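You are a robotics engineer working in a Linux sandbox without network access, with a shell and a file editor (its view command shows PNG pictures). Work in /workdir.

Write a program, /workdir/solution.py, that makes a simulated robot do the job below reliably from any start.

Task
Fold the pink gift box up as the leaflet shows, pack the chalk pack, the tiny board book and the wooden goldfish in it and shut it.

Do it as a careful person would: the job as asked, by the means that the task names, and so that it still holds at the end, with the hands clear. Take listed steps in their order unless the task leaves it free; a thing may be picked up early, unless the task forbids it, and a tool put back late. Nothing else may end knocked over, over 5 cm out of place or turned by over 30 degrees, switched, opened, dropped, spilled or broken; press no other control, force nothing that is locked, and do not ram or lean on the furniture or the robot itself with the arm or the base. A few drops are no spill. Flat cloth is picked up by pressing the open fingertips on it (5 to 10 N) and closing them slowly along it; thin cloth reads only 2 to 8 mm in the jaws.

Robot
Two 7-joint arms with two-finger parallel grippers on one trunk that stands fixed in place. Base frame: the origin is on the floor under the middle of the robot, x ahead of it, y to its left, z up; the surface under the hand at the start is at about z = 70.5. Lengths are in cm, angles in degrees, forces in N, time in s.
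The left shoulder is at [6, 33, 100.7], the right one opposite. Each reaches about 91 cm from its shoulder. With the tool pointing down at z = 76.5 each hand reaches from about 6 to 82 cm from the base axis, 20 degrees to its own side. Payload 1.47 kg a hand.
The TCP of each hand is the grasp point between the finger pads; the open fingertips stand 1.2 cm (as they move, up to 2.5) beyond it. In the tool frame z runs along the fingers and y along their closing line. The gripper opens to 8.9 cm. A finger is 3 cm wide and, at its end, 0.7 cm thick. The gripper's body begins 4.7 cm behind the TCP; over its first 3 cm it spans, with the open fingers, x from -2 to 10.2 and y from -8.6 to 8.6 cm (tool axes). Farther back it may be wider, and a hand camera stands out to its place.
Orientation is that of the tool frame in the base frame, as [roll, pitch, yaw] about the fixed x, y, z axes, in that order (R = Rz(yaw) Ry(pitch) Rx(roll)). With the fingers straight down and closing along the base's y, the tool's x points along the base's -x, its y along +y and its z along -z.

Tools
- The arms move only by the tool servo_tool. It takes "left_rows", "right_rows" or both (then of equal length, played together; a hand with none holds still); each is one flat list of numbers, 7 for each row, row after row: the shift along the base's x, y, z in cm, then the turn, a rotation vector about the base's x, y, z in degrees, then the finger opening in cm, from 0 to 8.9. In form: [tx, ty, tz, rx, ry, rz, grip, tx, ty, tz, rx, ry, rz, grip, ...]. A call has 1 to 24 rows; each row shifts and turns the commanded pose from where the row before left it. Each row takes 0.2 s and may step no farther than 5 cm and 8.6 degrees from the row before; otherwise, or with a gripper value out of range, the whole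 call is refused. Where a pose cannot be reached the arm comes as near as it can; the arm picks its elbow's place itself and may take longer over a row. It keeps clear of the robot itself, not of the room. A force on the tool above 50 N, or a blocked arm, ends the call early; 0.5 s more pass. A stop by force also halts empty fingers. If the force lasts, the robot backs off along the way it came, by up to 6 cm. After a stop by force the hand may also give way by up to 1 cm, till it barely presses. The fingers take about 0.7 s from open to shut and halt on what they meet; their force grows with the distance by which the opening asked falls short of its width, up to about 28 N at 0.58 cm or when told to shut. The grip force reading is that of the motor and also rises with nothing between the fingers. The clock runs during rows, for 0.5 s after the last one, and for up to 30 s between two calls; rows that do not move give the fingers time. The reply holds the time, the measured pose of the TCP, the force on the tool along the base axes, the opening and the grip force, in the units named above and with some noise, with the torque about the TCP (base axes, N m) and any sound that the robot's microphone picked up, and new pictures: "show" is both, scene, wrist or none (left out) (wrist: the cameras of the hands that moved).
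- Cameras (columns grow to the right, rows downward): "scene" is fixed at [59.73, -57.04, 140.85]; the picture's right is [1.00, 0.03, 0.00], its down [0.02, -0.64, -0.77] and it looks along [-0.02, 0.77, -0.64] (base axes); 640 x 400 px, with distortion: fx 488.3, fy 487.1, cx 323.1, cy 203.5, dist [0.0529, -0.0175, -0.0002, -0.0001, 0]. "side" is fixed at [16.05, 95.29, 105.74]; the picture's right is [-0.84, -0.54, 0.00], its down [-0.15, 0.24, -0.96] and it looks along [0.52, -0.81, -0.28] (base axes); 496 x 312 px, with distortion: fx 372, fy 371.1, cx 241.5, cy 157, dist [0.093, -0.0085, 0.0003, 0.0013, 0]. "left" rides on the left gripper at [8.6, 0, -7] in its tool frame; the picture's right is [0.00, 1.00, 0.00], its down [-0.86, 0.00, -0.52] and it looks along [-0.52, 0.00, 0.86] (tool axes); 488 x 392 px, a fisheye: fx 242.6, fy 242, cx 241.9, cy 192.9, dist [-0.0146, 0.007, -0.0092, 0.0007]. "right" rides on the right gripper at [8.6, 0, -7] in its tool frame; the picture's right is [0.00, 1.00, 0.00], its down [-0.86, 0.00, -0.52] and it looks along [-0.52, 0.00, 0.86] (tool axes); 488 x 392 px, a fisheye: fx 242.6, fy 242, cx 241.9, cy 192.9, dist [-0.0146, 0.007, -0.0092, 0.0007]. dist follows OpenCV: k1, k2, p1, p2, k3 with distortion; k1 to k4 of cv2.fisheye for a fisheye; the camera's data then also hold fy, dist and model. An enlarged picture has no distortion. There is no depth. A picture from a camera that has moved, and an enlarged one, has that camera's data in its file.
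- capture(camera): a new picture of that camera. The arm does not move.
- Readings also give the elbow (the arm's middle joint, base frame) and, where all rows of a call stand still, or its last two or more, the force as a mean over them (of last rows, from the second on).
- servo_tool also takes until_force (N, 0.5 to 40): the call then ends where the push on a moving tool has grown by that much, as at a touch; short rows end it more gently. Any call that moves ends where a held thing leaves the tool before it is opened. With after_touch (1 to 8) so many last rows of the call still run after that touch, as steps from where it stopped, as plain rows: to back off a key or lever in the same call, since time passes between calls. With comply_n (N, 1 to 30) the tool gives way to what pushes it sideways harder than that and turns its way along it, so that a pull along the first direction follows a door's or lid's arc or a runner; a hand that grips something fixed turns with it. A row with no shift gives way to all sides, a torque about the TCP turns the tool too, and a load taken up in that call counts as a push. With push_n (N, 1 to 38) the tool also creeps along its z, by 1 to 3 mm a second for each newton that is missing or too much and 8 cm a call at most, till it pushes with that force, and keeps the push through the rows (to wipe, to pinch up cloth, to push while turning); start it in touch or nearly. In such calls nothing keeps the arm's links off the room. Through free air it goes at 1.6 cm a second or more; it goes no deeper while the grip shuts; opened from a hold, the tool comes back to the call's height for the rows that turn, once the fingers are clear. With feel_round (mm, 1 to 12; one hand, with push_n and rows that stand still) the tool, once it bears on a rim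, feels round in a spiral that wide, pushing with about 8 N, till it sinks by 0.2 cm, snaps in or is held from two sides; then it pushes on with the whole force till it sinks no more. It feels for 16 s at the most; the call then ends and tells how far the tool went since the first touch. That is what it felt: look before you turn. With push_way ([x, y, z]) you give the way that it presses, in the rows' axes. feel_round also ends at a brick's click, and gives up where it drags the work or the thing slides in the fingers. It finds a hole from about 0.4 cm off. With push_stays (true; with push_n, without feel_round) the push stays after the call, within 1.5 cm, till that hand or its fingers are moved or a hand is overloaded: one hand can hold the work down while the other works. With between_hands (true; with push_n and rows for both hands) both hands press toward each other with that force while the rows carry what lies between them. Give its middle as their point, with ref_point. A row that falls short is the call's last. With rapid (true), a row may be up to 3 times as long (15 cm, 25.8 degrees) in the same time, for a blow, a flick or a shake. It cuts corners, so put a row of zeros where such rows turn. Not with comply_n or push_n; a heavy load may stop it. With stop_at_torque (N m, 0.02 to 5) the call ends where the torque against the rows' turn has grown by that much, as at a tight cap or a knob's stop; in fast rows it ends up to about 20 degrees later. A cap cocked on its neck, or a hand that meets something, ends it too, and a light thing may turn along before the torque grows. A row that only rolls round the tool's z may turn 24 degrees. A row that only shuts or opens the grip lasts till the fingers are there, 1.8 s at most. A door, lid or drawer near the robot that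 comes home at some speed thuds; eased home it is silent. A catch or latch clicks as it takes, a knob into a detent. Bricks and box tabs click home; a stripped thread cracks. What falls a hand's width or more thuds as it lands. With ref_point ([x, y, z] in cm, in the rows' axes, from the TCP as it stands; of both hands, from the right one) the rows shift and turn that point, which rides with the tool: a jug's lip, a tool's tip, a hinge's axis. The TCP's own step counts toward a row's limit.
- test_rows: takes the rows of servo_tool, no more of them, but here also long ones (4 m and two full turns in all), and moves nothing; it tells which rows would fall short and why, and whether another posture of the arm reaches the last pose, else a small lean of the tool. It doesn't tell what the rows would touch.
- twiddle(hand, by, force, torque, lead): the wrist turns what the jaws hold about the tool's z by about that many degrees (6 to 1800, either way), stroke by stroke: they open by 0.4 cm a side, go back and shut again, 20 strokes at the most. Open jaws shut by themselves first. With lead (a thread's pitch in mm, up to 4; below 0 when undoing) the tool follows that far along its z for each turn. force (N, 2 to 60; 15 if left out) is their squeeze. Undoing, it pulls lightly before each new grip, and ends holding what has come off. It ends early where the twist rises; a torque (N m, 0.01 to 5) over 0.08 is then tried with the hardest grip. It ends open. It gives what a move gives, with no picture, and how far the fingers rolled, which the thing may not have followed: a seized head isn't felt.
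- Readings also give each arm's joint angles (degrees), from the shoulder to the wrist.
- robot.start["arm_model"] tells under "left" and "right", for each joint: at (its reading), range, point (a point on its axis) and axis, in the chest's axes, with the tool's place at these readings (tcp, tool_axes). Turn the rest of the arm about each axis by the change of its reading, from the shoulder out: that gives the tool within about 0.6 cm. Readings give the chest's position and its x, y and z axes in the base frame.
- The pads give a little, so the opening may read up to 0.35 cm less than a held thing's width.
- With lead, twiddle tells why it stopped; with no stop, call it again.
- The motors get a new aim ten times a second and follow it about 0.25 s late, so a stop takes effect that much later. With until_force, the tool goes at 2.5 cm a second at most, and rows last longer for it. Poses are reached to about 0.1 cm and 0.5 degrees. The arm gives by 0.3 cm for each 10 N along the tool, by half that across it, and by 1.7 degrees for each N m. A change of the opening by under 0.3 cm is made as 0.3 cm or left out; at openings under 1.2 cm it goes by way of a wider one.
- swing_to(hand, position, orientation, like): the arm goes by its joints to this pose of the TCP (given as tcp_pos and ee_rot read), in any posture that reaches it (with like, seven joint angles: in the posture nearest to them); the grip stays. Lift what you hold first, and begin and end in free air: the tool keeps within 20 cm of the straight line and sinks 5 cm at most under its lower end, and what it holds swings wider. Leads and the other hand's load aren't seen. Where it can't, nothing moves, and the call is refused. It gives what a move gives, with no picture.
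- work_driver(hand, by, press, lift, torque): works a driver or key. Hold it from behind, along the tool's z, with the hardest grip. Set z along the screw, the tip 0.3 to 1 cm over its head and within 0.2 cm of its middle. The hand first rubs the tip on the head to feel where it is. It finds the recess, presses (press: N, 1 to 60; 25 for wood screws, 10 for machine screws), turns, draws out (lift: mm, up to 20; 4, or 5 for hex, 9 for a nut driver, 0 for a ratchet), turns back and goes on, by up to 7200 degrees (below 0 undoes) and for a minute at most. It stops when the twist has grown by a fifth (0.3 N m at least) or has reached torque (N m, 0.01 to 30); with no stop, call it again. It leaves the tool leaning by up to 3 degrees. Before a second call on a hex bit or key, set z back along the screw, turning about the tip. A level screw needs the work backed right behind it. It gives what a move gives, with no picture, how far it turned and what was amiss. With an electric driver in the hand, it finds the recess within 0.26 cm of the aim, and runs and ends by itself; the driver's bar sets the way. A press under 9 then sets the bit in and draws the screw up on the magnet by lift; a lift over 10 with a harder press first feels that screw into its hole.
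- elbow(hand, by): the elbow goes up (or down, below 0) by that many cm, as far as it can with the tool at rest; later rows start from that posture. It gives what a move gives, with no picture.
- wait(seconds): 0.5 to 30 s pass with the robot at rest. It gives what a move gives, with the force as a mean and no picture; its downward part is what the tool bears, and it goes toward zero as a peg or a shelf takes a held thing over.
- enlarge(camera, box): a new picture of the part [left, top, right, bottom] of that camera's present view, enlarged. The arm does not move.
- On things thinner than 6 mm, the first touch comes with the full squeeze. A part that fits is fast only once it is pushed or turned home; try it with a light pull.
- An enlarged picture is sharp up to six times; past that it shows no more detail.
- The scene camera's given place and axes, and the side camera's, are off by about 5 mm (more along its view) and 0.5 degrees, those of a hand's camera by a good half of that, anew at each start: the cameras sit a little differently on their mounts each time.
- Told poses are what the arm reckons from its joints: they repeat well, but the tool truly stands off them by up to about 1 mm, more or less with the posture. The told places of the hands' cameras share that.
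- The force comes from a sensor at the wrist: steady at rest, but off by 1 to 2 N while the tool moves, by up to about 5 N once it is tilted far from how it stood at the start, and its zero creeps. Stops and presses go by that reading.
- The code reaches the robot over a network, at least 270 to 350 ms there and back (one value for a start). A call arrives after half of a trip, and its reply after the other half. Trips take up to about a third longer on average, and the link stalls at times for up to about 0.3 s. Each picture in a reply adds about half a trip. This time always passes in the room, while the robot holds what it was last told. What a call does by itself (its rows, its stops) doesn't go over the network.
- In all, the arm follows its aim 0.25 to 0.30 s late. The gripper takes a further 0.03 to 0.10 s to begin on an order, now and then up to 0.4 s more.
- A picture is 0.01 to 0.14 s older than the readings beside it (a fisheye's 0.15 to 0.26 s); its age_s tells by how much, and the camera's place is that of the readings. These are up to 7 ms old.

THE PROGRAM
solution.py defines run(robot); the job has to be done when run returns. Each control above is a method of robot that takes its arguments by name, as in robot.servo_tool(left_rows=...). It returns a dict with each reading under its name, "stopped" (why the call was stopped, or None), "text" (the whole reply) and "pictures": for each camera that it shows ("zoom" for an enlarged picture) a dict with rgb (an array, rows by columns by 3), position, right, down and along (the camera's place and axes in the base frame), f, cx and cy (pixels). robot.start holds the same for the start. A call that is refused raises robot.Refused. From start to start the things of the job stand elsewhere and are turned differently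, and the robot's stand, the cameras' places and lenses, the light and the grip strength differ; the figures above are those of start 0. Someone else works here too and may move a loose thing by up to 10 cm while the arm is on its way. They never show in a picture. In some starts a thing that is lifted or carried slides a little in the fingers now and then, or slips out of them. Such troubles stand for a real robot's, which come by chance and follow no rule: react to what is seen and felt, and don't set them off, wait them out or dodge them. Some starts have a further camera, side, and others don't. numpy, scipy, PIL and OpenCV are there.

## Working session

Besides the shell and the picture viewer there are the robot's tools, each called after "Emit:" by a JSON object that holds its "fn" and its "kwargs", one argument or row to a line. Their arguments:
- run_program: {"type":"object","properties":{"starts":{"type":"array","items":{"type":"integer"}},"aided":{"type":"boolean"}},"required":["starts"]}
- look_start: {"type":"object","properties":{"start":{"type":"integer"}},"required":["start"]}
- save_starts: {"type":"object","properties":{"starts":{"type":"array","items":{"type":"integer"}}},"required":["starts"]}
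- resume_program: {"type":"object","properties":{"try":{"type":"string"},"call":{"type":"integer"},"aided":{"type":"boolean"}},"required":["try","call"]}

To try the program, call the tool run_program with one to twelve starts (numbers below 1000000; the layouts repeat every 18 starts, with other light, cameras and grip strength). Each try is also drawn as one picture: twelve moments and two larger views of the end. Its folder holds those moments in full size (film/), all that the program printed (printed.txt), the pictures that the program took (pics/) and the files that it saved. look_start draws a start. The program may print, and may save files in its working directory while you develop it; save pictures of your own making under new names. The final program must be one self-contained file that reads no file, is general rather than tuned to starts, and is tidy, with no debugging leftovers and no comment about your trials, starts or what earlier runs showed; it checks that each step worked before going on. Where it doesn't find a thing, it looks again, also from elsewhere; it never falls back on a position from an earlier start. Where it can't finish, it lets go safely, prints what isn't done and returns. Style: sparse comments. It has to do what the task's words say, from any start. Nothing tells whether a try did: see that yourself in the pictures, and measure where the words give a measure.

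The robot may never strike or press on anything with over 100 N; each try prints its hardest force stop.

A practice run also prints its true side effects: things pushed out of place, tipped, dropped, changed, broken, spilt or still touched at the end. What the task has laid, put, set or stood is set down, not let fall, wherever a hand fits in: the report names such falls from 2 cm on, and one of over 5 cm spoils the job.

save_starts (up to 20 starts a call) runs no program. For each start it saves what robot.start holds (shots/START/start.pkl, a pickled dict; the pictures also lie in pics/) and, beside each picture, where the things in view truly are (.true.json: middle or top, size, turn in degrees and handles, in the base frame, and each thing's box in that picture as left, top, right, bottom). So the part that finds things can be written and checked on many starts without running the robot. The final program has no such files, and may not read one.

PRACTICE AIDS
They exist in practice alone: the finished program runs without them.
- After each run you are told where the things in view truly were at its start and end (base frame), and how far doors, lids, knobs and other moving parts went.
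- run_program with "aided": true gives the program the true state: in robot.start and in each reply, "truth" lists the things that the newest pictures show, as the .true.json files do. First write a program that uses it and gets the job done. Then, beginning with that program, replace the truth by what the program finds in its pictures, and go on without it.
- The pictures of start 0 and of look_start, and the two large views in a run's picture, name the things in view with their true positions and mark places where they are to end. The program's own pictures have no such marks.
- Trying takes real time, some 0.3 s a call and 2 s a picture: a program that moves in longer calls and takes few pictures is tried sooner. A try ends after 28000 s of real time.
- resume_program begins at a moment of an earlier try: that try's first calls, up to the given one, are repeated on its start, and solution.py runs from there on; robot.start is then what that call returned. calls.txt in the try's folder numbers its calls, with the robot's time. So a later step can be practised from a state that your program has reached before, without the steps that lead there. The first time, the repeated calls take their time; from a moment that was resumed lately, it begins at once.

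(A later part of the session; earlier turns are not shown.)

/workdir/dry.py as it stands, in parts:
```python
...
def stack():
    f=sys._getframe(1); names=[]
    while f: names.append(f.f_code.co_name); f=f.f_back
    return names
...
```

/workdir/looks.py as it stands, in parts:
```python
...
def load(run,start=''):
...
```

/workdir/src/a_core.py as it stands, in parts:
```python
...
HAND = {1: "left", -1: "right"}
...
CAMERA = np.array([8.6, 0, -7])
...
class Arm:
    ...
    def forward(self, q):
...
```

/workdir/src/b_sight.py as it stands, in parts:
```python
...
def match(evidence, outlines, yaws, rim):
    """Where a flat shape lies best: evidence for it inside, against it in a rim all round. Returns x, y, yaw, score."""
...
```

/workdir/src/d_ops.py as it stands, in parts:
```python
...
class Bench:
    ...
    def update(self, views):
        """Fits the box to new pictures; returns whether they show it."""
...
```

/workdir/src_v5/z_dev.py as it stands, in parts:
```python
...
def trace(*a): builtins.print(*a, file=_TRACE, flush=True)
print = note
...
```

Emit:
{"fn": "run_program", "kwargs": {
  "starts": [124,113,109,110],
  "aided": true
}}

```text
start 124: the program ran to its end; ended at 996 s after 359 calls; force stops 0; side effects: none; picture: runs/072_start124/film.png
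truly, at the start (base frame, cm): pink gift box middle [46.2, 30.3, 70.6], turned -80.0 degrees; chalk pack middle [47.8, -29.0, 71.9], turned 82.0 degrees; pink gift box inside top [46.6, 30.4, 70.8], turned -80.0 degrees; tiny board book middle [53.0, -18.6, 71.9], turned 99.0 degrees; wooden goldfish middle [56.7, -29.9, 71.9], turned 95.0 degrees; pink gift box right back ear middle [56.2, 21.1, 70.6], turned to 0.0 degrees (shut 90.0, open 0.0); pink gift box right lid wing middle [64.2, 23.6, 70.6], turned to 0.0 degrees (shut 90.0, open 0.0); pink gift box right outer wall middle [48.4, 18.8, 70.6], turned to -0.0 degrees (shut 90.0, open 0.0); pink gift box back wall middle [54.4, 31.8, 70.6], turned to -0.0 degrees (shut 90.0, open 0.0); pink gift box right wall top middle [49.0, 15.6, 70.6], turned to 0.0 degrees (shut 90.0, open 0.0); pink gift box lid middle [62.4, 33.3, 70.6], turned to -0.0 degrees (shut 90.0, open 0.0); pink gift box right inner wall middle [49.5, 12.4, 70.6], turned to 0.0 degrees (shut 90.0, open 0.0); wooden play tray middle [52.8, -23.1, 71.2], turned 87.0 degrees; pink gift box right front ear middle [40.2, 18.1, 70.6], turned to -0.0 degrees (shut 90.0, open 0.0); pink gift box tuck flap middle [70.0, 34.7, 70.6], turned to -0.0 degrees (shut 90.0, open 0.0); pink gift box front wall middle [38.1, 28.8, 70.6], turned to 0.0 degrees (shut 90.0, open 0.0)
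truly, at the end (base frame, cm): pink gift box middle [44.3, 26.1, 70.6], turned -102.0 degrees; chalk pack middle [45.6, 30.5, 71.6], turned 169.0 degrees; pink gift box inside top [44.7, 26.0, 70.8], turned -102.0 degrees; tiny board book middle [44.4, 25.4, 71.6], turned 169.0 degrees; wooden goldfish middle [44.1, 20.8, 71.6], turned -178.0 degrees; pink gift box right wall top middle [42.6, 17.7, 76.4], turned to 90.8 degrees (shut 90.0, open 0.0); pink gift box right front ear middle [39.6, 18.3, 73.4], turned to 89.5 degrees (shut 90.0, open 0.0); pink gift box right inner wall middle [42.7, 18.1, 73.6], turned to 88.5 degrees (shut 90.0, open 0.0); pink gift box right outer wall middle [42.5, 17.4, 73.6], turned to 89.5 degrees (shut 90.0, open 0.0); pink gift box right lid wing middle [45.8, 17.8, 81.6], turned to 87.6 degrees (shut 90.0, open 0.0); pink gift box front wall middle [39.0, 27.2, 73.5], turned to 89.9 degrees (shut 90.0, open 0.0); pink gift box right back ear middle [45.6, 17.1, 73.4], turned to 89.5 degrees (shut 90.0, open 0.0); pink gift box lid middle [49.4, 25.0, 81.7], turned to 3.4 degrees (shut 90.0, open 0.0); pink gift box tuck flap middle [47.2, 25.5, 88.5], turned to 48.9 degrees (shut 90.0, open 0.0); pink gift box back wall middle [49.6, 24.9, 73.6], turned to 89.5 degrees (shut 90.0, open 0.0); pink gift box left wall top middle [46.1, 34.4, 76.5], turned to 79.1 degrees (shut 90.0, open 0.0)
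truly, parts that move: pink gift box right back ear turns from 90 (shut) to 0 (open) degrees: 0 at the start, -10.4 to 149.5 on the way, 89.5 at the end; pink gift box right lid wing turns from 90 (shut) to 0 (open) degrees: 0 at the start, 0 to 146.6 on the way, 87.6 at the end; pink gift box right outer wall turns from 90 (shut) to 0 (open) degrees: -0 at the start, -0 to 90.4 on the way, 89.5 at the end; pink gift box back wall turns from 90 (shut) to 0 (open) degrees: -0 at the start, -0 to 141.1 on the way, 89.5 at the end; pink gift box right wall top turns from 90 (shut) to 0 (open) degrees: 0 at the start, 0 to 99.1 on the way, 90.8 at the end; pink gift box lid turns from 90 (shut) to 0 (open) degrees: -0 at the start, -7.6 to 39.3 on the way, 3.4 at the end; pink gift box right inner wall turns from 90 (shut) to 0 (open) degrees: 0 at the start, 0 to 104 on the way, 88.5 at the end; pink gift box right front ear turns from 90 (shut) to 0 (open) degrees: -0 at the start, -6.8 to 90 on the way, 89.5 at the end

start 113: the program ran to its end; ended at 676 s after 240 calls; force stops 0; side effects: none; picture: runs/072_start113/film.png
truly, at the start (base frame, cm): pink gift box middle [63.4, 33.1, 70.6], turned -81.0 degrees; chalk pack middle [66.7, -10.1, 71.9], turned 81.0 degrees; pink gift box inside top [63.8, 33.2, 70.8], turned -81.0 degrees; tiny board book middle [72.0, 0.3, 71.9], turned 98.0 degrees; wooden goldfish middle [75.5, -11.1, 71.9], turned 94.0 degrees; pink gift box front wall middle [55.3, 31.9, 70.6], turned to 0.0 degrees (shut 90.0, open 0.0); pink gift box left front ear middle [53.7, 42.6, 70.6], turned to -0.0 degrees (shut 90.0, open 0.0); pink gift box right front ear middle [57.0, 21.1, 70.6], turned to -0.0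 degrees (shut 90.0, open 0.0); pink gift box left outer wall middle [61.7, 44.7, 70.6], turned to -0.0 degrees (shut 90.0, open 0.0); pink gift box left wall top middle [61.2, 47.9, 70.6], turned to 0.0 degrees (shut 90.0, open 0.0); pink gift box right outer wall middle [65.2, 21.5, 70.6], turned to -0.0 degrees (shut 90.0, open 0.0); pink gift box left inner wall middle [60.7, 51.1, 70.6], turned to 0.0 degrees (shut 90.0, open 0.0); pink gift box right wall top middle [65.6, 18.3, 70.6], turned to 0.0 degrees (shut 90.0, open 0.0); pink gift box back wall middle [71.7, 34.3, 70.6], turned to -0.0 degrees (shut 90.0, open 0.0); pink gift box left back ear middle [69.9, 45.0, 70.6], turned to 0.0 degrees (shut 90.0, open 0.0); pink gift box right inner wall middle [66.1, 15.1, 70.6], turned to 0.0 degrees (shut 90.0, open 0.0)
truly, at the end (base frame, cm): pink gift box middle [57.8, 30.0, 70.6], turned -96.0 degrees; chalk pack middle [66.7, -10.1, 71.9], turned 81.0 degrees; pink gift box inside top [58.2, 29.9, 70.8], turned -96.0 degrees; tiny board book middle [72.0, 0.3, 71.9], turned 98.0 degrees; wooden goldfish middle [75.5, -11.1, 71.9], turned 94.0 degrees; pink gift box tuck flap middle [69.7, 28.8, 88.3], turned to -0.8 degrees (shut 90.0, open 0.0); pink gift box left lid wing middle [67.9, 38.8, 81.1], turned to 0.1 degrees (shut 90.0, open 0.0); pink gift box lid middle [66.9, 29.1, 81.0], turned to -2.1 degrees (shut 90.0, open 0.0); pink gift box left front ear middle [55.1, 38.9, 73.8], turned to 87.4 degrees (shut 90.0, open 0.0); pink gift box left back ear middle [62.6, 38.2, 74.0], turned to 85.1 degrees (shut 90.0, open 0.0); pink gift box right lid wing middle [66.0, 19.3, 81.1], turned to 0.0 degrees (shut 90.0, open 0.0); pink gift box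 front wall middle [51.9, 30.5, 73.5], turned to 80.6 degrees (shut 90.0, open 0.0); pink gift box right front ear middle [53.4, 21.7, 73.8], turned to 85.8 degrees (shut 90.0, open 0.0); pink gift box left outer wall middle [58.9, 41.7, 70.7], turned to 0.0 degrees (shut 90.0, open 0.0); pink gift box left wall top middle [59.2, 44.9, 70.7], turned to 0.0 degrees (shut 90.0, open 0.0); pink gift box back wall middle [64.1, 29.3, 73.4], turned to 71.1 degrees (shut 90.0, open 0.0)
truly, parts that move: pink gift box front wall turns from 90 (shut) to 0 (open) degrees: 0 at the start, 0 to 138.3 on the way, 80.6 at the end; pink gift box left front ear turns from 90 (shut) to 0 (open) degrees: -0 at the start, -7.3 to 87.6 on the way, 87.4 at the end; pink gift box right front ear turns from 90 (shut) to 0 (open) degrees: -0 at the start, -7.3 to 86 on the way, 85.8 at the end; pink gift box left outer wall turns from 90 (shut) to 0 (open) degrees: -0 at the start, -0 to 0.2 on the way, 0 at the end; pink gift box left wall top turns from 90 (shut) to 0 (open) degrees: 0 at the start, 0 to 0 on the way, 0 at the end; pink gift box right outer wall turns from 90 (shut) to 0 (open) degrees: -0 at the start, -0 to 0.1 on the way, 0.1 at the end; pink gift box left inner wall turns from 90 (shut) to 0 (open) degrees: 0 at the start, 0 to 0 on the way, 0 at the end; pink gift box right wall top turns from 90 (shut) to 0 (open) degrees: 0 at the start, 0 to 0.3 on the way, 0.3 at the end

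start 109: the program ran to its end; ended at 1393 s after 462 calls; force stops 0; side effects: none; picture: runs/072_start109/film.png
truly, at the start (base frame, cm): pink gift box middle [54.9, 15.7, 70.6], turned -45.0 degrees; chalk pack middle [53.3, -26.1, 71.9], turned 83.0 degrees; pink gift box inside top [55.2, 16.0, 70.8], turned -45.0 degrees; tiny board book middle [58.3, -15.6, 71.9], turned 100.0 degrees; wooden goldfish middle [62.1, -26.9, 71.9], turned 96.0 degrees; pink gift box left front ear middle [41.4, 17.5, 70.6], turned to -0.0 degrees (shut 90.0, open 0.0); pink gift box front wall middle [49.1, 9.8, 70.6], turned to 0.0 degrees (shut 90.0, open 0.0); pink gift box left outer wall middle [46.5, 23.9, 70.6], turned to -0.0 degrees (shut 90.0, open 0.0); pink gift box left wall top middle [44.2, 26.2, 70.6], turned to 0.0 degrees (shut 90.0, open 0.0); pink gift box left inner wall middle [42.0, 28.5, 70.6], turned to 0.0 degrees (shut 90.0, open 0.0); pink gift box left back ear middle [52.9, 29.1, 70.6], turned to 0.0 degrees (shut 90.0, open 0.0); pink gift box back wall middle [60.7, 21.6, 70.6], turned to -0.0 degrees (shut 90.0, open 0.0); pink gift box right front ear middle [56.9, 2.3, 70.6], turned to -0.0 degrees (shut 90.0, open 0.0); wooden play tray middle [58.1, -20.1, 71.2], turned 88.0 degrees; pink gift box right outer wall middle [63.3, 7.4, 70.6], turned to -0.0 degrees (shut 90.0, open 0.0); pink gift box right wall top middle [65.6, 5.2, 70.6], turned to 0.0 degrees (shut 90.0, open 0.0)
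truly, at the end (base frame, cm): pink gift box middle [48.4, 20.5, 70.6], turned -102.0 degrees; chalk pack middle [50.6, 24.7, 71.6], turned 168.0 degrees; pink gift box inside top [48.7, 20.4, 70.8], turned -102.0 degrees; tiny board book middle [49.5, 19.9, 71.6], turned 166.0 degrees; wooden goldfish middle [48.8, 14.6, 71.6], turned -178.0 degrees; pink gift box tuck flap middle [43.4, 21.5, 75.6], turned to 98.1 degrees (shut 90.0, open 0.0); pink gift box lid middle [48.5, 20.5, 77.3], turned to 79.7 degrees (shut 90.0, open 0.0); pink gift box left wall top middle [50.1, 28.9, 76.5], turned to 90.3 degrees (shut 90.0, open 0.0); pink gift box front wall middle [43.0, 21.6, 73.5], turned to 89.5 degrees (shut 90.0, open 0.0); pink gift box left lid wing middle [49.6, 28.1, 75.2], turned to 90.9 degrees (shut 90.0, open 0.0); pink gift box right wall top middle [46.6, 12.2, 76.5], turned to 88.2 degrees (shut 90.0, open 0.0); pink gift box left front ear middle [47.1, 29.5, 73.4], turned to 89.5 degrees (shut 90.0, open 0.0); pink gift box right lid wing middle [46.5, 13.0, 75.2], turned to 88.7 degrees (shut 90.0, open 0.0); pink gift box left inner wall middle [50.0, 28.5, 73.6], turned to 89.0 degrees (shut 90.0, open 0.0); pink gift box left outer wall middle [50.1, 29.2, 73.6], turned to 89.5 degrees (shut 90.0, open 0.0); pink gift box right front ear middle [43.7, 12.8, 73.4], turned to 89.5 degrees (shut 90.0, open 0.0)
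truly, parts that move: pink gift box left front ear turns from 90 (shut) to 0 (open) degrees: -0 at the start, -14.9 to 90 on the way, 89.5 at the end; pink gift box front wall turns from 90 (shut) to 0 (open) degrees: 0 at the start, 0 to 142 on the way, 89.5 at the end; pink gift box left outer wall turns from 90 (shut) to 0 (open) degrees: -0 at the start, -0 to 90.4 on the way, 89.5 at the end; pink gift box left wall top turns from 90 (shut) to 0 (open) degrees: 0 at the start, 0 to 91.1 on the way, 90.3 at the end; pink gift box left inner wall turns from 90 (shut) to 0 (open) degrees: 0 at the start, 0 to 110.5 on the way, 89 at the end; pink gift box left back ear turns from 90 (shut) to 0 (open) degrees: 0 at the start, -0.7 to 126.6 on the way, 89.5 at the end; pink gift box back wall turns from 90 (shut) to 0 (open) degrees: -0 at the start, -0 to 141.8 on the way, 90.8 at the end; pink gift box right front ear turns from 90 (shut) to 0 (open) degrees: -0 at the start, -14.9 to 90 on the way, 89.5 at the end

start 110: the program ran to its end; ended at 1083 s after 381 calls; force stops 0; side effects: none; picture: runs/072_start110/film.png
truly, at the start (base frame, cm): pink gift box middle [50.4, 26.2, 70.6], turned -85.0 degrees; chalk pack middle [53.6, -12.2, 71.9], turned -98.0 degrees; pink gift box inside top [50.8, 26.3, 70.8], turned -85.0 degrees; tiny board book middle [48.6, -22.7, 71.9], turned -81.0 degrees; wooden goldfish middle [44.8, -11.4, 71.9], turned -85.0 degrees; wooden play tray middle [48.8, -18.2, 71.2], turned -93.0 degrees; pink gift box front wall middle [42.1, 25.6, 70.6], turned to 0.0 degrees (shut 90.0, open 0.0); pink gift box left front ear middle [41.4, 36.4, 70.6], turned to -0.0 degrees (shut 90.0, open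 0.0); pink gift box left outer wall middle [49.4, 37.9, 70.6], turned to -0.0 degrees (shut 90.0, open 0.0); pink gift box back wall middle [58.7, 26.9, 70.6], turned to -0.0 degrees (shut 90.0, open 0.0); pink gift box left wall top middle [49.2, 41.2, 70.6], turned to 0.0 degrees (shut 90.0, open 0.0); pink gift box left back ear middle [57.6, 37.7, 70.6], turned to 0.0 degrees (shut 90.0, open 0.0); pink gift box right inner wall middle [51.8, 8.1, 70.6], turned to 0.0 degrees (shut 90.0, open 0.0); pink gift box right front ear middle [43.1, 14.7, 70.6], turned to -0.0 degrees (shut 90.0, open 0.0); pink gift box right outer wall middle [51.3, 14.5, 70.6], turned to -0.0 degrees (shut 90.0, open 0.0); pink gift box left inner wall middle [48.9, 44.3, 70.6], turned to 0.0 degrees (shut 90.0, open 0.0)
truly, at the end (base frame, cm): pink gift box middle [43.4, 26.3, 70.6], turned -102.0 degrees; chalk pack middle [45.6, 30.6, 71.6], turned -11.0 degrees; pink gift box inside top [43.7, 26.2, 70.8], turned -102.0 degrees; tiny board book middle [44.7, 25.5, 71.6], turned -11.0 degrees; wooden goldfish middle [43.8, 20.6, 71.6], turned -17.0 degrees; pink gift box left wall top middle [45.1, 34.6, 76.5], turned to 87.1 degrees (shut 90.0, open 0.0); pink gift box lid middle [43.4, 26.3, 76.2], turned to 91.5 degrees (shut 90.0, open 0.0); pink gift box left lid wing middle [45.0, 33.7, 74.1], turned to 91.9 degrees (shut 90.0, open 0.0); pink gift box left front ear middle [42.1, 35.2, 73.4], turned to 89.5 degrees (shut 90.0, open 0.0); pink gift box right wall top middle [41.6, 17.9, 76.5], turned to 90.0 degrees (shut 90.0, open 0.0); pink gift box left inner wall middle [45.0, 34.3, 73.6], turned to 92.2 degrees (shut 90.0, open 0.0); pink gift box left outer wall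 middle [45.2, 34.9, 73.6], turned to 89.5 degrees (shut 90.0, open 0.0); pink gift box left back ear middle [48.0, 34.0, 73.4], turned to 89.5 degrees (shut 90.0, open 0.0); pink gift box front wall middle [38.0, 27.4, 73.5], turned to 89.3 degrees (shut 90.0, open 0.0); pink gift box tuck flap middle [38.3, 27.3, 73.4], turned to 88.1 degrees (shut 90.0, open 0.0); pink gift box right front ear middle [38.6, 18.6, 73.4], turned to 89.5 degrees (shut 90.0, open 0.0)
truly, parts that move: pink gift box front wall turns from 90 (shut) to 0 (open) degrees: 0 at the start, 0 to 139.7 on the way, 89.3 at the end; pink gift box left front ear turns from 90 (shut) to 0 (open) degrees: -0 at the start, -10.2 to 89.8 on the way, 89.5 at the end; pink gift box left outer wall turns from 90 (shut) to 0 (open) degrees: -0 at the start, -0 to 90.3 on the way, 89.5 at the end; pink gift box back wall turns from 90 (shut) to 0 (open) degrees: -0 at the start, -0 to 142.7 on the way, 91.1 at the end; pink gift box left wall top turns from 90 (shut) to 0 (open) degrees: 0 at the start, 0 to 88.4 on the way, 87.1 at the end; pink gift box left back ear turns from 90 (shut) to 0 (open) degrees: 0 at the start, -0.8 to 132.3 on the way, 89.5 at the end; pink gift box right inner wall turns from 90 (shut) to 0 (open) degrees: 0 at the start, 0 to 104.7 on the way, 89.3 at the end; pink gift box right front ear turns from 90 (shut) to 0 (open) degrees: -0 at the start, -10.2 to 90 on the way, 89.5 at the end
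```

```bash
cd /workdir; for n in 124; do echo == $n; cut -c1-190 runs/072_start$n/log.txt | grep -v "^   swing" | tail -32; done; echo; grep -c swing runs/072*/log.txt
```

```text
== 124
 look 35 n 295 [49.4 21.9  5.5] d [ 0.   0.1 -0.1] lbe=86(90) li=90(100) lt=90(79) ri=94 err [-0.09  0.02  0.06]  0.1s
 look 36 n 298 [43.8 24.   0.1] d [ 0.3 -0.   0.1] li=90(100) lt=90(79) err [-0.05  0.08  0.09]  0.2s
 look 37 n 308 [43.6 23.9 -0.1] d [-0.2 -0.  -0.2] lbe=86 li=90(100) lt=90(79) rw=92(88) err [-0.13 -0.05 -0.09]  0.7s
# fold the left wing 0 n 308 t 869.5
 look 38 n 313 [43.6 23.9 -0.7] d [ 0.  -0.1 -0.6] li=90 lt=90(79) rbe=85(90) ri=94(88) err [-0.01 -0.11 -0.68]  0.2s
 look 39 n 323 [43.5 24.  -0.5] d [-0.1  0.1  0.1] li=90(100) lt=90(79) lw=93(90) rbe=85 err [-0.11  0.01 -0.54]  0.7s
# bend the flap 0 n 323 t 919.8
 look 40 n 328 [43.5 23.9 -1. ] d [ 0.  -0.1 -0.4] li=90(100) lt=90 lw=93 rbe=85(90) err [-0.08 -0.09 -0.76]  0.2s
 look 41 n 337 [43.9 24.  -1.3] d [ 0.4  0.1 -0.3] flap=50(49) li=90(100) lid=5(3) err [-0.03 -0.23 -0.32]  0.4s
# shut the lid 0 n 337 t 966.1
  plan FOR_SHUTTING 1 [ 44.5  26.  -12. ] lack [0.] [0.] 0.4s
 look 42 n 341 [ 44.3  25.7 -11.8] d [-0.2 -0.3  0.2] li=90(100) err [-0.1  -0.26  0.04]  0.2s
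   ! 342 shut/tuck/back_up/let_go/leave:988 ['right hand out of reach, approached as far as the arm can: row 6 (row 6: the arm would meet the other arm; short by 1.7 cm and 0.0']
shut the lid: the right hand can't reach
   ! 344 retreat/leave:988 ['right hand out of reach, approached as far as the arm can: row 1 (row 1: the arm would meet the other arm; short by 2.0 cm and 0.0']
   ! 345 look/go_to_look:1013 ['right hand out of reach, approached as far as the arm can: row 1 (row 1: the arm would meet the other arm; short by 3.3 cm and 7.0']
shut the lid: the right hand can't reach
   ! 347 retreat/leave:988 ['right hand out of reach, approached as far as the arm can: row 1 (row 1: the arm would meet the other arm; short by 2.0 cm and 0.0']
   ! 348 look/go_to_look:1013 ['right hand out of reach, approached as far as the arm can: row 1 (row 1: the arm would meet the other arm; short by 3.4 cm and 7.0']
shut the lid: the right hand can't reach
   ! 350 retreat/leave:988 ['right hand out of reach, approached as far as the arm can: row 1 (row 1: the arm would meet the other arm; short by 2.0 cm and 0.0']
   ! 351 look/go_to_look:1013 ['right hand out of reach, approached as far as the arm can: row 1 (row 1: the arm would meet the other arm; short by 3.4 cm and 7.0']
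shut the lid: the right hand can't reach
   ! 353 retreat/leave:988 ['right hand out of reach, approached as far as the arm can: row 1 (row 1: the arm would meet the other arm; short by 2.0 cm and 0.0']
   ! 354 look/go_to_look:1013 ['right hand out of reach, approached as far as the arm can: row 1 (row 1: the arm would meet the other arm; short by 3.4 cm and 7.0']
shut the lid: the right hand can't reach
   ! 356 retreat/leave:988 ['right hand out of reach, approached as far as the arm can: row 1 (row 1: the arm would meet the other arm; short by 2.0 cm and 0.0']
   ! 357 look/go_to_look:1013 ['right hand out of reach, approached as far as the arm can: row 1 (row 1: the arm would meet the other arm; short by 3.4 cm and 7.0']
shut the lid: the right hand can't reach
Not done: couldn't shut the lid
   ! 359 retreat/leave:988 ['right hand out of reach, approached as far as the arm can: row 1 (row 1: the arm would meet the other arm; short by 2.0 cm and 0.0']
END n 359 t 995.9

runs/072_start109/log.txt:3
runs/072_start110/log.txt:4
runs/072_start113/log.txt:4
runs/072_start124/log.txt:6
```

```bash
cd /workdir; for n in 113; do echo == $n; cut -c1-190 runs/072_start$n/log.txt | grep -v "^   swing"| tail -42; done
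```

```text
== 113
 look 14 n 113 [52.7 29.8  7.3] d [ 0.  -0.  -0.1] back=86(87) front=76(75) lid=23(22) err [ 0.05  0.08 -0.57]  0.6s
# straighten the lid 0 n 113 t 326.1
  plan FOR_SQUARING 1 [58.5 34.   6. ] lack [0.] [0.] 0.4s
 look 15 n 120 [52.8 29.3  6.7] d [ 0.1 -0.5 -0.6] front=90(90) err [-0.03  0.08 -0.48]  0.3s
 look 16 n 123 [58.5 34.   6. ] d [ 0. -0. -0.]  err [-0.09  0.09 -0.39]  0.4s
 look 17 n 132 [58.7 34.3  5.9] d [ 0.2  0.3 -0.1] back=83(83) lid=-2(-3) err [ 0.01  0.19 -0.54]  0.6s
# fold the right ears 0 n 132 t 383.0
  plan FOR_EARS -1 [ 58.5  32.  -18. ] lack [0.8] [0.] 1.2s
 look 18 n 136 [ 58.4  32.2 -17.5] d [-0.1  0.2  0.5] back=77(78) err [ 0.1   0.17 -0.47]  0.5s
 look 19 n 143 [ 58.3  32.2 -17.7] d [-0.1  0.1 -0.2]  err [ 0.1   0.13 -0.07]  0.2s
   ! 151 look/go_to_look:1013 ['right hand out of reach, approached as far as the arm can: row 5 (row 5: the arm is stretched; short by 1.5 cm and 5.0 degrees)']
 look 20 n 155 [ 58.4  32.3 -17.7] d [0.1 0.1 0. ] back=71(70) rbe=88(85) rfe=90(86) err [ 0.04  0.11 -0.3 ]  0.8s
# fold the left ears 0 n 155 t 455.8
  plan FOR_EARS 1 [55.5 32.  24. ] lack [2.4] [0.] 3.7s
 look 21 n 158 [55.6 31.9 24.1] d [ 0.1 -0.1  0.1]  err [ 0.13  0.14 -0.21]  0.2s
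 look 22 n 165 [55.8 31.8 23.6] d [ 0.2 -0.1 -0.6]  err [-0.    0.1  -0.44]  0.2s
 look 23 n 178 [56.  31.9 23.7] d [0.2 0.1 0.1] back=71(70) lbe=87(85) lfe=91(88) err [ 0.03  0.03 -0.38]  0.8s
# square the lid 0 n 178 t 526.7
  plan FOR_SQUARING 1 [58.5 34.   6. ] lack [0.] [0.] 0.5s
 look 24 n 182 [58.3 34.   6. ] d [-0.2 -0.  -0. ]  err [-0.02  0.09 -0.1 ]  0.3s
   ! 184 square_lid/pinch:1104 ['left hand out of reach, approached as far as the arm can: row 6 (row 6: the arm is stretched; short by 0.7 cm and 2.0 degrees)']
square the lid: the left hand can't reach
 look 25 n 192 [58.4 34.1  6. ] d [0.1 0.1 0. ] back=72(70) front=81(81) lid=-5(-2) err [ 0.12  0.06 -0.06]  2.5s
# square the lid 1 n 192 t 557.9
 look 26 n 197 [58.6 33.9  5.6] d [ 0.1 -0.1 -0.4] front=90(90) err [ 0.07  0.05 -0.32]  0.2s
   ! 199 square_lid/pinch:1104 ['left hand out of reach, approached as far as the arm can: row 6 (row 6: the arm is stretched; short by 0.9 cm and 2.0 degrees)']
square the lid: the left hand can't reach
 look 27 n 207 [58.7 34.1  5.7] d [0.2 0.1 0.2] back=72(70) front=81(81) lid=-4(-2) rbe=88 err [ 0.04  0.08 -0.31]  2.1s
# square the lid 2 n 207 t 594.5
  plan FOR_SQUARING 1 [57.5 30.  -6. ] lack [0.] [0.] 1.9s
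 look 28 n 212 [58.9 34.   5.4] d [ 0.2 -0.1 -0.4] front=90(90) rbe=88(85) err [ 0.1  0.1 -0.3]  0.3s
 look 29 n 215 [57.5 30.  -5.9] d [-0.   0.   0.1]  err [ 0.08  0.11 -0.59]  0.2s
   ! 217 square_lid/pinch:1104 ['left hand out of reach, approached as far as the arm can: row 6 (row 6: the arm is stretched; short by 0.5 cm and 1.0 degrees)']
square the lid: the left hand can't reach
 look 30 n 225 [57.6 30.2 -5.6] d [0.1 0.2 0.3] back=72(71) front=81(81) lid=-4(-2) rbe=88 err [ 0.09  0.07 -0.13]  2.5s
# square the lid 3 n 225 t 637.6
 look 31 n 230 [57.7 30.  -6.1] d [ 0.1 -0.2 -0.5] front=90(90) rbe=88(85) err [ 0.07  0.16 -0.54]  0.3s
   ! 232 square_lid/pinch:1104 ['left hand out of reach, approached as far as the arm can: row 6 (row 6: the arm is stretched; short by 0.5 cm and 1.0 degrees)']
square the lid: the left hand can't reach
 look 32 n 240 [57.8 30.  -5.8] d [0.2 0.1 0.3] back=72(71) front=81(81) lid=-4(-2) rbe=88 err [ 0.03  0.05 -0.23]  2.4s
exit
END n 240 t 674.8
```

```bash
cd /workdir; for n in 109; do echo == $n; cut -c1-190 runs/072_start$n/log.txt | grep -v "^   swing" | tail -75; done
```

```text
== 109
 look 19 n 154 [49.5 24.1 -0.8] d [0.2 0.2 0.3] back=68(68) lbe=88(86) lfe=88(85) err [0.27 0.11 0.09]  0.8s
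# square the lid 0 n 154 t 455.2
 look 20 n 162 [49.4 24.1 -0.6] d [-0.   0.   0.1] back=84(83) lid=0(1) err [0.23 0.12 0.04]  0.5s
# raise the left wall 0 n 162 t 480.6
  plan FOR_SIDE 1 [51.75 24.    0.  ] lack [0.] [0.] 0.5s
 look 21 n 165 [51.5 23.9 -0.1] d [-0.2 -0.1 -0.1]  err [0.12 0.09 0.36]  0.3s
 look 22 n 178 [51.9 23.8 -0.2] d [ 0.4 -0.1 -0. ] li=9 lo=47 lt=42 err [0.29 0.04 0.02]  1.4s
# lock the left wall 0 n 178 t 522.8
   ! 182 lock_side:1391 ['heard: click, click']
 look 23 n 193 [51.9 23.8 -0.1] d [0.1 0.  0.1] back=90(88) lfe=88(90) li=99(89) lo=89 lt=89 err [ 0.35  0.05 -0.42]  2.1s
# raise the right wall 0 n 193 t 571.8
  plan FOR_SIDE -1 [51.75 28.    0.  ] lack [0.] [0.] 0.5s
 look 24 n 197 [51.6 27.6  0.1] d [-0.1 -0.4  0.1] li=99(89) err [ 0.31 -0.05  0.09]  0.3s
 look 25 n 204 [51.7 27.8 -0.3] d [ 0.1  0.1 -0.4] li=99(89) err [ 0.22  0.08 -0.48]  0.2s
 look 26 n 217 [51.8 27.9 -0.1] d [0.1 0.1 0.2] li=99(89) ri=-0 ro=48 rt=51 err [ 0.24  0.07 -0.33]  1.8s
# lock the right wall 0 n 217 t 635.1
   ! 225 lock_side:1391 ['heard: click, click']
 look 27 n 234 [51.7 27.8 -0.1] d [-0.2 -0.   0. ] li=99(89) rfe=88(90) ri=9(90) ro=87 rt=50 err [ 0.08  0.05 -0.11]  1.8s
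# pack the chalk pack 0 n 234 t 688.5
  plan FOR_PACKING -1 [48.75 22.    6.  ] lack [0.] [0.] 0.5s
 look 28 n 238 [48.6 22.   6.1] d [-0.2 -0.   0.1] li=99(89) ri=9(90) err [0.08 0.05 0.03]  0.1s
 look 29 n 248 [48.8 21.9  6.4] d [ 0.2 -0.1  0.4] li=99 rbe=86(90) ri=9(90) ro=87(90) rt=50(89) err [0.31 0.   0.08]  0.2s
 look 30 n 253 [48.8 21.9  6.4] d [-0.  0. -0.] li=99(89) rbe=86 ri=9(90) ro=87 rt=50(89) err [0.2  0.03 0.15]  0.1s
# pack the wooden goldfish 0 n 253 t 743.8
  toy wooden goldfish n 260 [ 54.25 -25.    90.     7.     4.  ] ([53.9, -25.3, 71.9], 97)
  toy wooden goldfish n 262 [ 53.9  -24.86  93.37   7.22   3.33] ([53.9, -25.3, 71.9], 97)
 look 31 n 268 [48.8 22.   6.4] d [ 0.  0. -0.] li=99 rbe=86(90) ri=9(90) ro=87(90) rt=50(89) err [0.22 0.06 0.52]  0.2s
 look 32 n 273 [48.8 21.9  6.4] d [-0. -0.  0.] li=99(89) rbe=86 ri=9(90) ro=87 rt=50(89) err [0.21 0.02 0.14]  0.1s
# pack the tiny board book 0 n 273 t 799.5
 look 33 n 284 [48.8 22.2  6.5] d [0.  0.3 0.1] li=99 rbe=86(90) ri=9(90) ro=87(90) rt=50(89) err [0.21 0.04 0.64]  0.2s
 look 34 n 288 [48.8 22.3  6.5] d [ 0.   0.  -0.1] li=99(89) rbe=86 ri=9(90) ro=87 rt=50(89) err [0.24 0.06 0.59]  0.1s
 look 35 n 294 [48.7 22.4  5.7] d [-0.1  0.1 -0.8] li=99(89) ri=9 ro=87(90) rt=50(89) err [ 0.12  0.18 -0.52]  0.2s
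# fold the right wing 0 n 294 t 859.9
  plan FOR_WING -1 [48.75 22.    0.  ] lack [0.] [0.] 0.4s
 look 36 n 299 [48.8 22.4  5.2] d [ 0.1 -0.  -0.4] li=99(89) ro=87 rt=50(89) err [ 0.12  0.08 -0.53]  0.2s
 look 37 n 301 [48.8 22.   0.1] d [0.  0.  0.1] li=99(89) rt=50(89) err [ 0.07  0.12 -0.48]  0.2s
 look 38 n 311 [48.8 22.1 -0. ] d [ 0.   0.1 -0.2] li=99(89) ro=87(90) rt=50(89) rw=89(87) err [ 0.19  0.07 -0.32]  0.6s
# fold the left wing 0 n 311 t 911.4
 look 39 n 316 [49.1 22.1 -0.6] d [ 0.3  0.  -0.5] li=99 rbe=86(90) ri=9(90) rt=50(89) err [ 0.26  0.08 -0.55]  0.2s
 look 40 n 326 [49.  22.1 -0.6] d [-0.1 -0.  -0.1] li=99(89) lw=92(91) rbe=86 ri=9 rt=50(89) err [ 0.15  0.07 -0.62]  0.5s
# bend the flap 0 n 326 t 962.3
 look 41 n 331 [49.1 22.  -1.3] d [ 0.1 -0.1 -0.7] li=99(89) rbe=86(90) ri=9(91) rt=50(89) err [ 0.2  -0.   -0.65]  0.2s
 look 42 n 340 [49.3 22.1 -1.6] d [ 0.2  0.1 -0.3] flap=51(50) li=99(89) lid=4(4) ri=9(91) rt=50(89) err [ 0.23 -0.03 -0.41]  0.4s
# shut the lid 0 n 340 t 1007.4
  plan FOR_SHUTTING 1 [ 49.75  20.   -12.  ] lack [0.] [0.] 0.4s
 look 43 n 344 [ 49.5  20.2 -11.3] d [-0.3  0.2  0.7] li=99(89) ri=9(91) rt=50(89) err [ 0.18  0.03 -0.37]  0.2s
 look 44 n 348 [ 49.5  20.2 -11.1] d [-0.  -0.   0.2] li=99(89) rbe=86 ri=9(91) rt=50(88) err [0.17 0.1  0.03]  0.2s
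 look 45 n 351 [ 49.4  20.2 -11.5] d [-0.  -0.  -0.4] li=99(89) rbe=86(90) ri=9(91) rt=50(88) err [ 0.23 -0.01 -0.57]  0.2s
 look 46 n 359 [ 48.3  20.6 -11.6] d [-1.1  0.4 -0.1] flap=97 li=99(89) lid=79(77) ri=9(91) rt=50(88) err [-0.08  0.06  0.25]  0.5s
 look 47 n 369 [ 48.3  20.6 -11.6] d [0. 0. 0.] flap=88(98) li=99(89) lid=91(80) rbe=86 ri=9 ro=87 rt=50(88) err [-0.08  0.06 -0.25] UNSEEN 6.0s
 look 48 n 373 [ 48.3  20.6 -11.6] d [0. 0. 0.] flap=88 li=99(89) lid=91(80) rbe=86(90) ri=9(91) ro=87(90) rt=50(88) err [-0.08  0.06 -0.12] UNSEEN 5.1s
 look 49 n 378 [ 48.3  20.6 -11.6] d [0. 0. 0.] flap=88(98) li=99(89) lid=91(80) rbe=86 ri=9 ro=87 rt=50(88) err [-0.08  0.06 -0.25] UNSEEN 5.5s
shut the lid: the box isn't to be seen
 look 50 n 385 [ 48.3  20.6 -11.6] d [0. 0. 0.] flap=88(98) li=99(89) lid=91(80) ri=9(91) ro=87(90) rt=50(88) err [-0.08  0.06  0.23] UNSEEN 5.7s
 look 51 n 389 [ 48.3  20.6 -11.6] d [0. 0. 0.] flap=88 li=99(89) lid=91(80) rbe=86(90) ri=9(91) rt=50(88) err [-0.08  0.06 -0.12] UNSEEN 5.6s
 look 52 n 394 [ 48.3  20.6 -11.6] d [0. 0. 0.] flap=88(98) li=99(89) lid=91(80) rbe=86 ri=9 ro=87 rt=50(88) err [-0.08  0.06 -0.25] UNSEEN 5.7s
shut the lid: the box isn't to be seen
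 look 53 n 401 [ 48.3  20.6 -11.6] d [0. 0. 0.] flap=88(98) li=99(89) lid=91(80) ri=9(91) ro=87(90) rt=50(88) err [-0.08  0.06  0.23] UNSEEN 5.9s
 look 54 n 405 [ 48.3  20.6 -11.6] d [0. 0. 0.] flap=88 li=99(89) lid=91(80) rbe=86(90) ri=9(91) rt=50(88) err [-0.08  0.06 -0.12] UNSEEN 5.7s
 look 55 n 410 [ 48.3  20.6 -11.6] d [0. 0. 0.] flap=88(98) li=99(89) lid=91(80) rbe=86 ri=9 ro=87 rt=50(88) err [-0.08  0.06 -0.25] UNSEEN 5.6s
shut the lid: the box isn't to be seen
 look 56 n 417 [ 48.3  20.6 -11.6] d [0. 0. 0.] flap=88(98) li=99(89) lid=91(80) ri=9(91) ro=87(90) rt=50(88) err [-0.08  0.06  0.23] UNSEEN 4.5s
 look 57 n 421 [ 48.3  20.6 -11.6] d [0. 0. 0.] flap=88 li=99(89) lid=91(80) rbe=86(90) ri=9(91) rt=50(88) err [-0.08  0.06 -0.12] UNSEEN 5.4s
 look 58 n 428 [ 48.3  20.6 -11.6] d [0. 0. 0.] flap=88(98) li=99(89) lid=91(80) rbe=86 ri=9 ro=87 rt=50(88) err [-0.08  0.06 -0.25] UNSEEN 5.4s
shut the lid: the box isn't to be seen
 look 59 n 435 [ 48.3  20.6 -11.6] d [0. 0. 0.] flap=88(98) li=99(89) lid=91(80) ri=9(91) ro=87(90) rt=50(88) err [-0.08  0.06  0.23] UNSEEN 6.3s
 look 60 n 439 [ 48.3  20.6 -11.6] d [0. 0. 0.] flap=88 li=99(89) lid=91(80) rbe=86(90) ri=9(91) rt=50(88) err [-0.08  0.06 -0.12] UNSEEN 5.7s
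 look 61 n 444 [ 48.3  20.6 -11.6] d [0. 0. 0.] flap=88(98) li=99(89) lid=91(80) rbe=86 ri=9 ro=87 rt=50(88) err [-0.08  0.06 -0.25] UNSEEN 6.2s
shut the lid: the box isn't to be seen
 look 62 n 451 [ 48.3  20.6 -11.6] d [0. 0. 0.] flap=88(98) li=99(89) lid=91(80) ri=9(91) ro=87(90) rt=50(88) err [-0.08  0.06  0.23] UNSEEN 5.4s
 look 63 n 455 [ 48.3  20.6 -11.6] d [0. 0. 0.] flap=88 li=99(89) lid=91(80) rbe=86(90) ri=9(91) rt=50(88) err [-0.08  0.06 -0.12] UNSEEN 5.5s
 look 64 n 460 [ 48.3  20.6 -11.6] d [0. 0. 0.] flap=88(98) li=99(89) lid=91(80) rbe=86 ri=9 ro=87 rt=50(88) err [-0.08  0.06 -0.25] UNSEEN 5.0s
shut the lid: the box isn't to be seen
Not done: couldn't shut the lid
END n 462 t 1393.3
```

```bash
cd /workdir; grep -n "lock\|click" runs/072_start1{24,10}/log.txt | cut -c1-170; grep "lock_side" runs/072_start124/trace.txt | sed -n 1,18p | cut -c1-170; grep -A6 "  340 " runs/072_start124/trace.txt | cut -c1-200; grep "toy " runs/072_start1{24,10,09}/trace.txt | awk '$0~/71\.6\]/' | cut -c14-150
```

```text
runs/072_start124/log.txt:41:# lock the left wall 0 n 179 t 507.7
runs/072_start124/log.txt:42:   ! 192 lock_side:1394 ['heard: click, click']
runs/072_start124/log.txt:50:# lock the right wall 0 n 221 t 625.3
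runs/072_start124/log.txt:51:   ! 225 lock_side:1391 ['heard: click, click']
runs/072_start110/log.txt:45:# lock the left wall 0 n 197 t 551.3
runs/072_start110/log.txt:46:   ! 203 lock_side:1394 ['heard: click, click']
runs/072_start110/log.txt:51:# lock the right wall 0 n 230 t 651.3
runs/072_start110/log.txt:52:   ! 234 lock_side:1391 ['heard: click, click']
     180 t515 lock_side:1391 L24 [ 0.99 16.88  5.29] F[-1  0  0] w2.52 q[-22,19,-2,138,96,46,-102] R0 [-5.35 -3.68  2.54] F[-1 -2  9] w0.28   
     181 t521 lock_side:1391 L24 [1.49 7.33 6.1 ] F[-1  3  2] w4.44 q[-8,12,7,143,124,26,-118] R0 [-5.34 -3.66  2.51] F[-1 -1  9] w0.28   
     182 t526 lock_side:1391 L22 [1.46 8.53 2.93] F[1 3 0] w1.12 q[31,19,-24,138,164,17,-158] R0 [-5.33 -3.68  2.49] F[-1 -2  9] w0.28   
     183 t530 lock_side:1391 L15 [1.45 8.53 1.63] F[-5  3 21] w1.12 q[30,22,-24,137,164,18,-157] R0 [-5.34 -3.68  2.46] F[ 0 -1  8] w0.28 {'push_n': 26}  
     184 t532 lock_side:1394 L8 [1.4  8.58 1.75] F[1 2 0] w1.08 q[35,22,-28,138,162,18,-154] R0 [-5.35 -3.67  2.41] F[-1 -2 10] w0.28  STOP 
     185 t534 lock_side:1394 L6 [1.5  8.44 4.3 ] F[ 0 -2  0] w2.27 q[40,18,-33,139,159,16,-151] R0 [-5.36 -3.61  2.36] F[0 0 8] w0.32   
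     186 t536 lock_side:1391 L6 [1.54 8.68 2.94] F[ 1  2 -1] w1.08 q[44,22,-36,140,158,19,-148] R0 [-5.36 -3.61  2.35] F[-1 -2  9] w0.32   
     187 t540 lock_side:1391 L15 [1.51 8.67 1.66] F[-5  2 21] w1.08 q[43,25,-35,139,157,20,-146] R0 [-5.36 -3.61  2.34] F[ 0 -1  8] w0.32 {'push_n': 26}  
     188 t542 lock_side:1394 L8 [1.54 8.54 2.02] F[ 0 -1  0] w2.24 q[44,24,-36,139,158,21,-147] R0 [-5.36 -3.6   2.33] F[-1 -2  9] w0.28   
     189 t544 lock_side:1391 L6 [1.48 8.66 2.82] F[ 0  3 -2] w0.94 q[45,22,-37,139,158,19,-147] R0 [-5.33 -3.6   2.32] F[-1 -2  9] w0.28   
     190 t546 lock_side:1391 L15 [1.72 8.67 1.94] F[-1  3  5] w0.94 q[45,24,-36,139,158,21,-146] R0 [-5.33 -3.61  2.33] F[ 0 -1  8] w0.32 {'push_n': 26} STOP 
     191 t549 lock_side:1391 L11 [1.5  8.65 1.6 ] F[-5  2 21] w1.05 q[45,25,-36,138,158,20,-146] R0 [-5.35 -3.62  2.29] F[ 0 -1  8] w0.28 {'push_n': 26}  
   ! 192 lock_side:1394 ['heard: click, click']
     192 t552 lock_side:1394 L8 [1.49 8.48 2.02] F[0 0 0] w2.24 q[46,24,-37,140,158,21,-146] R0 [-5.33 -3.58  2.24] F[-1 -2  9] w0.28   
     193 t555 lock_side/leave:988 L11 [-3.72 18.98 11.96] F[0 0 0] w3.04 q[55,-8,-64,148,128,4,-143] R0 [-5.35 -3.58  2.19] F[0 0 8] w0.28   
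   elbow 194 lock_side/leave:988 left 4 [  55   -8  -64  148  128    4 -143] [  55   -8  -63  147  128    5 -143] 1.1s
     194 t556 lock_side/leave:988 L0 [-3.68 19.04 11.96] F[0 0 0] w3.04 R0 [-5.35 -3.58  2.17] F[-1  0  7] w0.28   
     222 t634 lock_side:1391 L0 [-5.51  3.84  3.15] F[-2  0  9] w0.32 R24 [  1.51 -15.21   6.5 ] F[ 0  0 -1] w3.11 q[102,66,-67,130,-28,-41,131]   
     340 t972 shut/bring/look/views:996 L6 [-5.18  8.9  27.78] F[ 0  0 -1] w8.89 q[-46,-28,26,137,31,73,74] R6 [-0.94 -8.51  4.49] F[ 0 -3  5] w0.94 q[78,44,-11,98,-57,48,125]   
 look 42 n 341 [ 44.3  25.7 -11.8] d [-0.2 -0.3  0.2] li=90(100) err [-0.1  -0.26  0.04]  0.2s
   ! 342 shut/tuck/back_up/let_go/leave:988 ['right hand out of reach, approached as far as the arm can: row 6 (row 6: the arm would meet the other arm; short by 1.7 cm and 0.0']
     342 t976 shut/tuck/back_up/let_go/leave:988 R11 [-4.1  -8.25  7.11] F[0 0 0] w3.95 q[81,40,-10,100,-56,52,125]   
shut the lid: the right hand can't reach
     343 t977 retreat:1160 L2 [-4.99  9.23 27.78] F[0 0 0] w8.89 q[-46,-28,26,137,31,73,74]   
   ! 344 retreat/leave:988 ['right hand out of reach, approached as far as the arm can: row 1 (row 1: the arm would meet the other arm; short by 2.0 cm and 0.0']
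t124/trace.txt:  toy chalk pack n 254 [49.92 24.7   6.34  7.84  4.44] ([49.6, 24.6, 71.6], 6)
t124/trace.txt:  toy chalk pack n 267 [49.94 24.73  5.71  7.84  4.5 ] ([49.6, 24.6, 71.6], 6)
t124/trace.txt:  toy wooden goldfish n 267 [50.85 18.56  4.76  7.22  3.59] ([50.5, 18.6, 71.6], 12)
t124/trace.txt:  toy chalk pack n 283 [49.95 26.72  5.71  7.61  4.78] ([49.5, 26.6, 71.6], 6)
t124/trace.txt:  toy wooden goldfish n 283 [51.08 16.97 26.57  7.04  4.14] ([50.8, 16.8, 71.6], 19)
t124/trace.txt:  toy tiny board book n 283 [50.04 21.5  95.71  5.52  5.35] ([49.7, 21.4, 71.6], 6)
t110/trace.txt:  toy chalk pack n 263 [47.   26.61  6.34  7.98  4.36] ([47.2, 26.8, 71.6], 6)
t110/trace.txt:  toy chalk pack n 276 [47.04 26.68  5.71  8.03  4.38] ([47.2, 26.8, 71.6], 6)
t110/trace.txt:  toy wooden goldfish n 276 [48.18 20.59 11.31  7.35  3.73] ([48.3, 20.8, 71.6], 11)
t110/trace.txt:  toy chalk pack n 292 [46.86 28.47  6.34  8.12  4.44] ([47.0, 28.6, 71.6], 7)
t110/trace.txt:  toy wooden goldfish n 292 [ 48.12  18.62 180.     7.25   3.75] ([48.3, 18.8, 71.6], 1)
t110/trace.txt:  toy tiny board book n 292 [47.41 23.49  5.71  5.95  5.42] ([47.7, 23.7, 71.6], 7)
t109/trace.txt:  toy chalk pack n 252 [49.3  24.84  5.71  7.99  4.4 ] ([49.4, 24.9, 71.6], 7)
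t109/trace.txt:  toy chalk pack n 272 [49.29 24.8   5.71  8.01  4.43] ([49.4, 24.9, 71.6], 7)
t109/trace.txt:  toy wooden goldfish n 272 [50.38 18.81  8.13  6.93  3.68] ([50.3, 18.9, 71.6], 10)
t109/trace.txt:  toy chalk pack n 287 [49.11 26.82  5.71  8.08  4.4 ] ([49.4, 26.9, 71.6], 5)
t109/trace.txt:  toy wooden goldfish n 287 [50.61 17.04 18.43  6.72  3.95] ([50.7, 16.9, 71.6], 19)
t109/trace.txt:  toy tiny board book n 287 [ 49.75  21.88 180.     5.5    5.25] ([49.7, 22.0, 71.6], 3)
```

```bash
cd /workdir; cat > t81.py <<'E'
import sys,json,pickle,glob
G={}; exec(''.join(open(f).read() for f in sorted(glob.glob('src/[a-e]_*.py'))),G); globals().update(G)
d='runs/072_start124'; room,model=pickle.load(open(d+'/room.pkl','rb')); A={s:Arm(model,h) for s,h in HAND.items()}
import re
L=[l for l in open(d+'/trace.txt') if re.match(r'\s+(339|340|341|342|343) t',l)]
q={}
for l in L:
    for h,x in re.findall(r'([LR])\d+ \[[^\]]*\] F\[[^\]]*\] w[-\d.]+ q(\[[^\]]*\])',l): q[h]=np.array(eval(x),float)
    if len(q)==2:
        P={s:A[s].forward(q[h][None]) for s,h in ((1,'L'),(-1,'R'))}
        def balls(s):
            p,R,j,_=P[s]; sh,el,wr=j[:,0],j[:,3],j[:,5]
            return np.stack([(sh+el)/2,el,.65*el+.35*wr,.3*el+.7*wr,wr,j[:,6],p-9*R[...,2],p+R@CAMERA],1)[0]
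        g=np.linalg.norm(balls(1)[:,None]-balls(-1),axis=-1)-Arm.GIRTH-Arm.GIRTH[:,None]
        nb={s:A[s].balls([(P[s][0][0],P[s][1][0],0)])[0] for s in HAND}
        g2=np.linalg.norm(nb[1][:,None]-nb[-1],axis=-1)-Arm.GIRTH-Arm.GIRTH[:,None]
        print(l[:40],q,g.min().round(1),np.unravel_index(g.argmin(),g.shape),g2.min().round(1)); 
print(balls(1).round(),balls(-1).round(),sep='\n')
E
python3 t81.py
```

```text
     340 t972 shut/bring/look/views:996  {'L': array([-46., -28.,  26., 137.,  31.,  73.,  74.]), 'R': array([ 78.,  44., -11.,  98., -57.,  48., 125.])} 12.5 (np.int64(0), np.int64(3)) 16.1
     342 t976 shut/tuck/back_up/let_go/l {'L': array([-46., -28.,  26., 137.,  31.,  73.,  74.]), 'R': array([ 81.,  40., -10., 100., -56.,  52., 125.])} 10.1 (np.int64(0), np.int64(3)) 13.5
     343 t977 retreat:1160 L2 [-4.99  9. {'L': array([-46., -28.,  26., 137.,  31.,  73.,  74.]), 'R': array([ 81.,  40., -10., 100., -56.,  52., 125.])} 10.1 (np.int64(0), np.int64(3)) 13.5
[[  3.  29. 115.]
 [  1.  25. 129.]
 [ 12.  30. 127.]
 [ 23.  35. 125.]
 [ 33.  39. 124.]
 [ 40.  40. 114.]
 [ 40.  38. 108.]
 [ 38.  46. 104.]]
[[  8. -22. 110.]
 [ 10. -11. 120.]
 [ 14.  -1. 113.]
 [ 18.   8. 105.]
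 [ 21.  16.  99.]
 [ 26.  21.  89.]
 [ 30.  20.  85.]
 [ 38.  19.  90.]]
```

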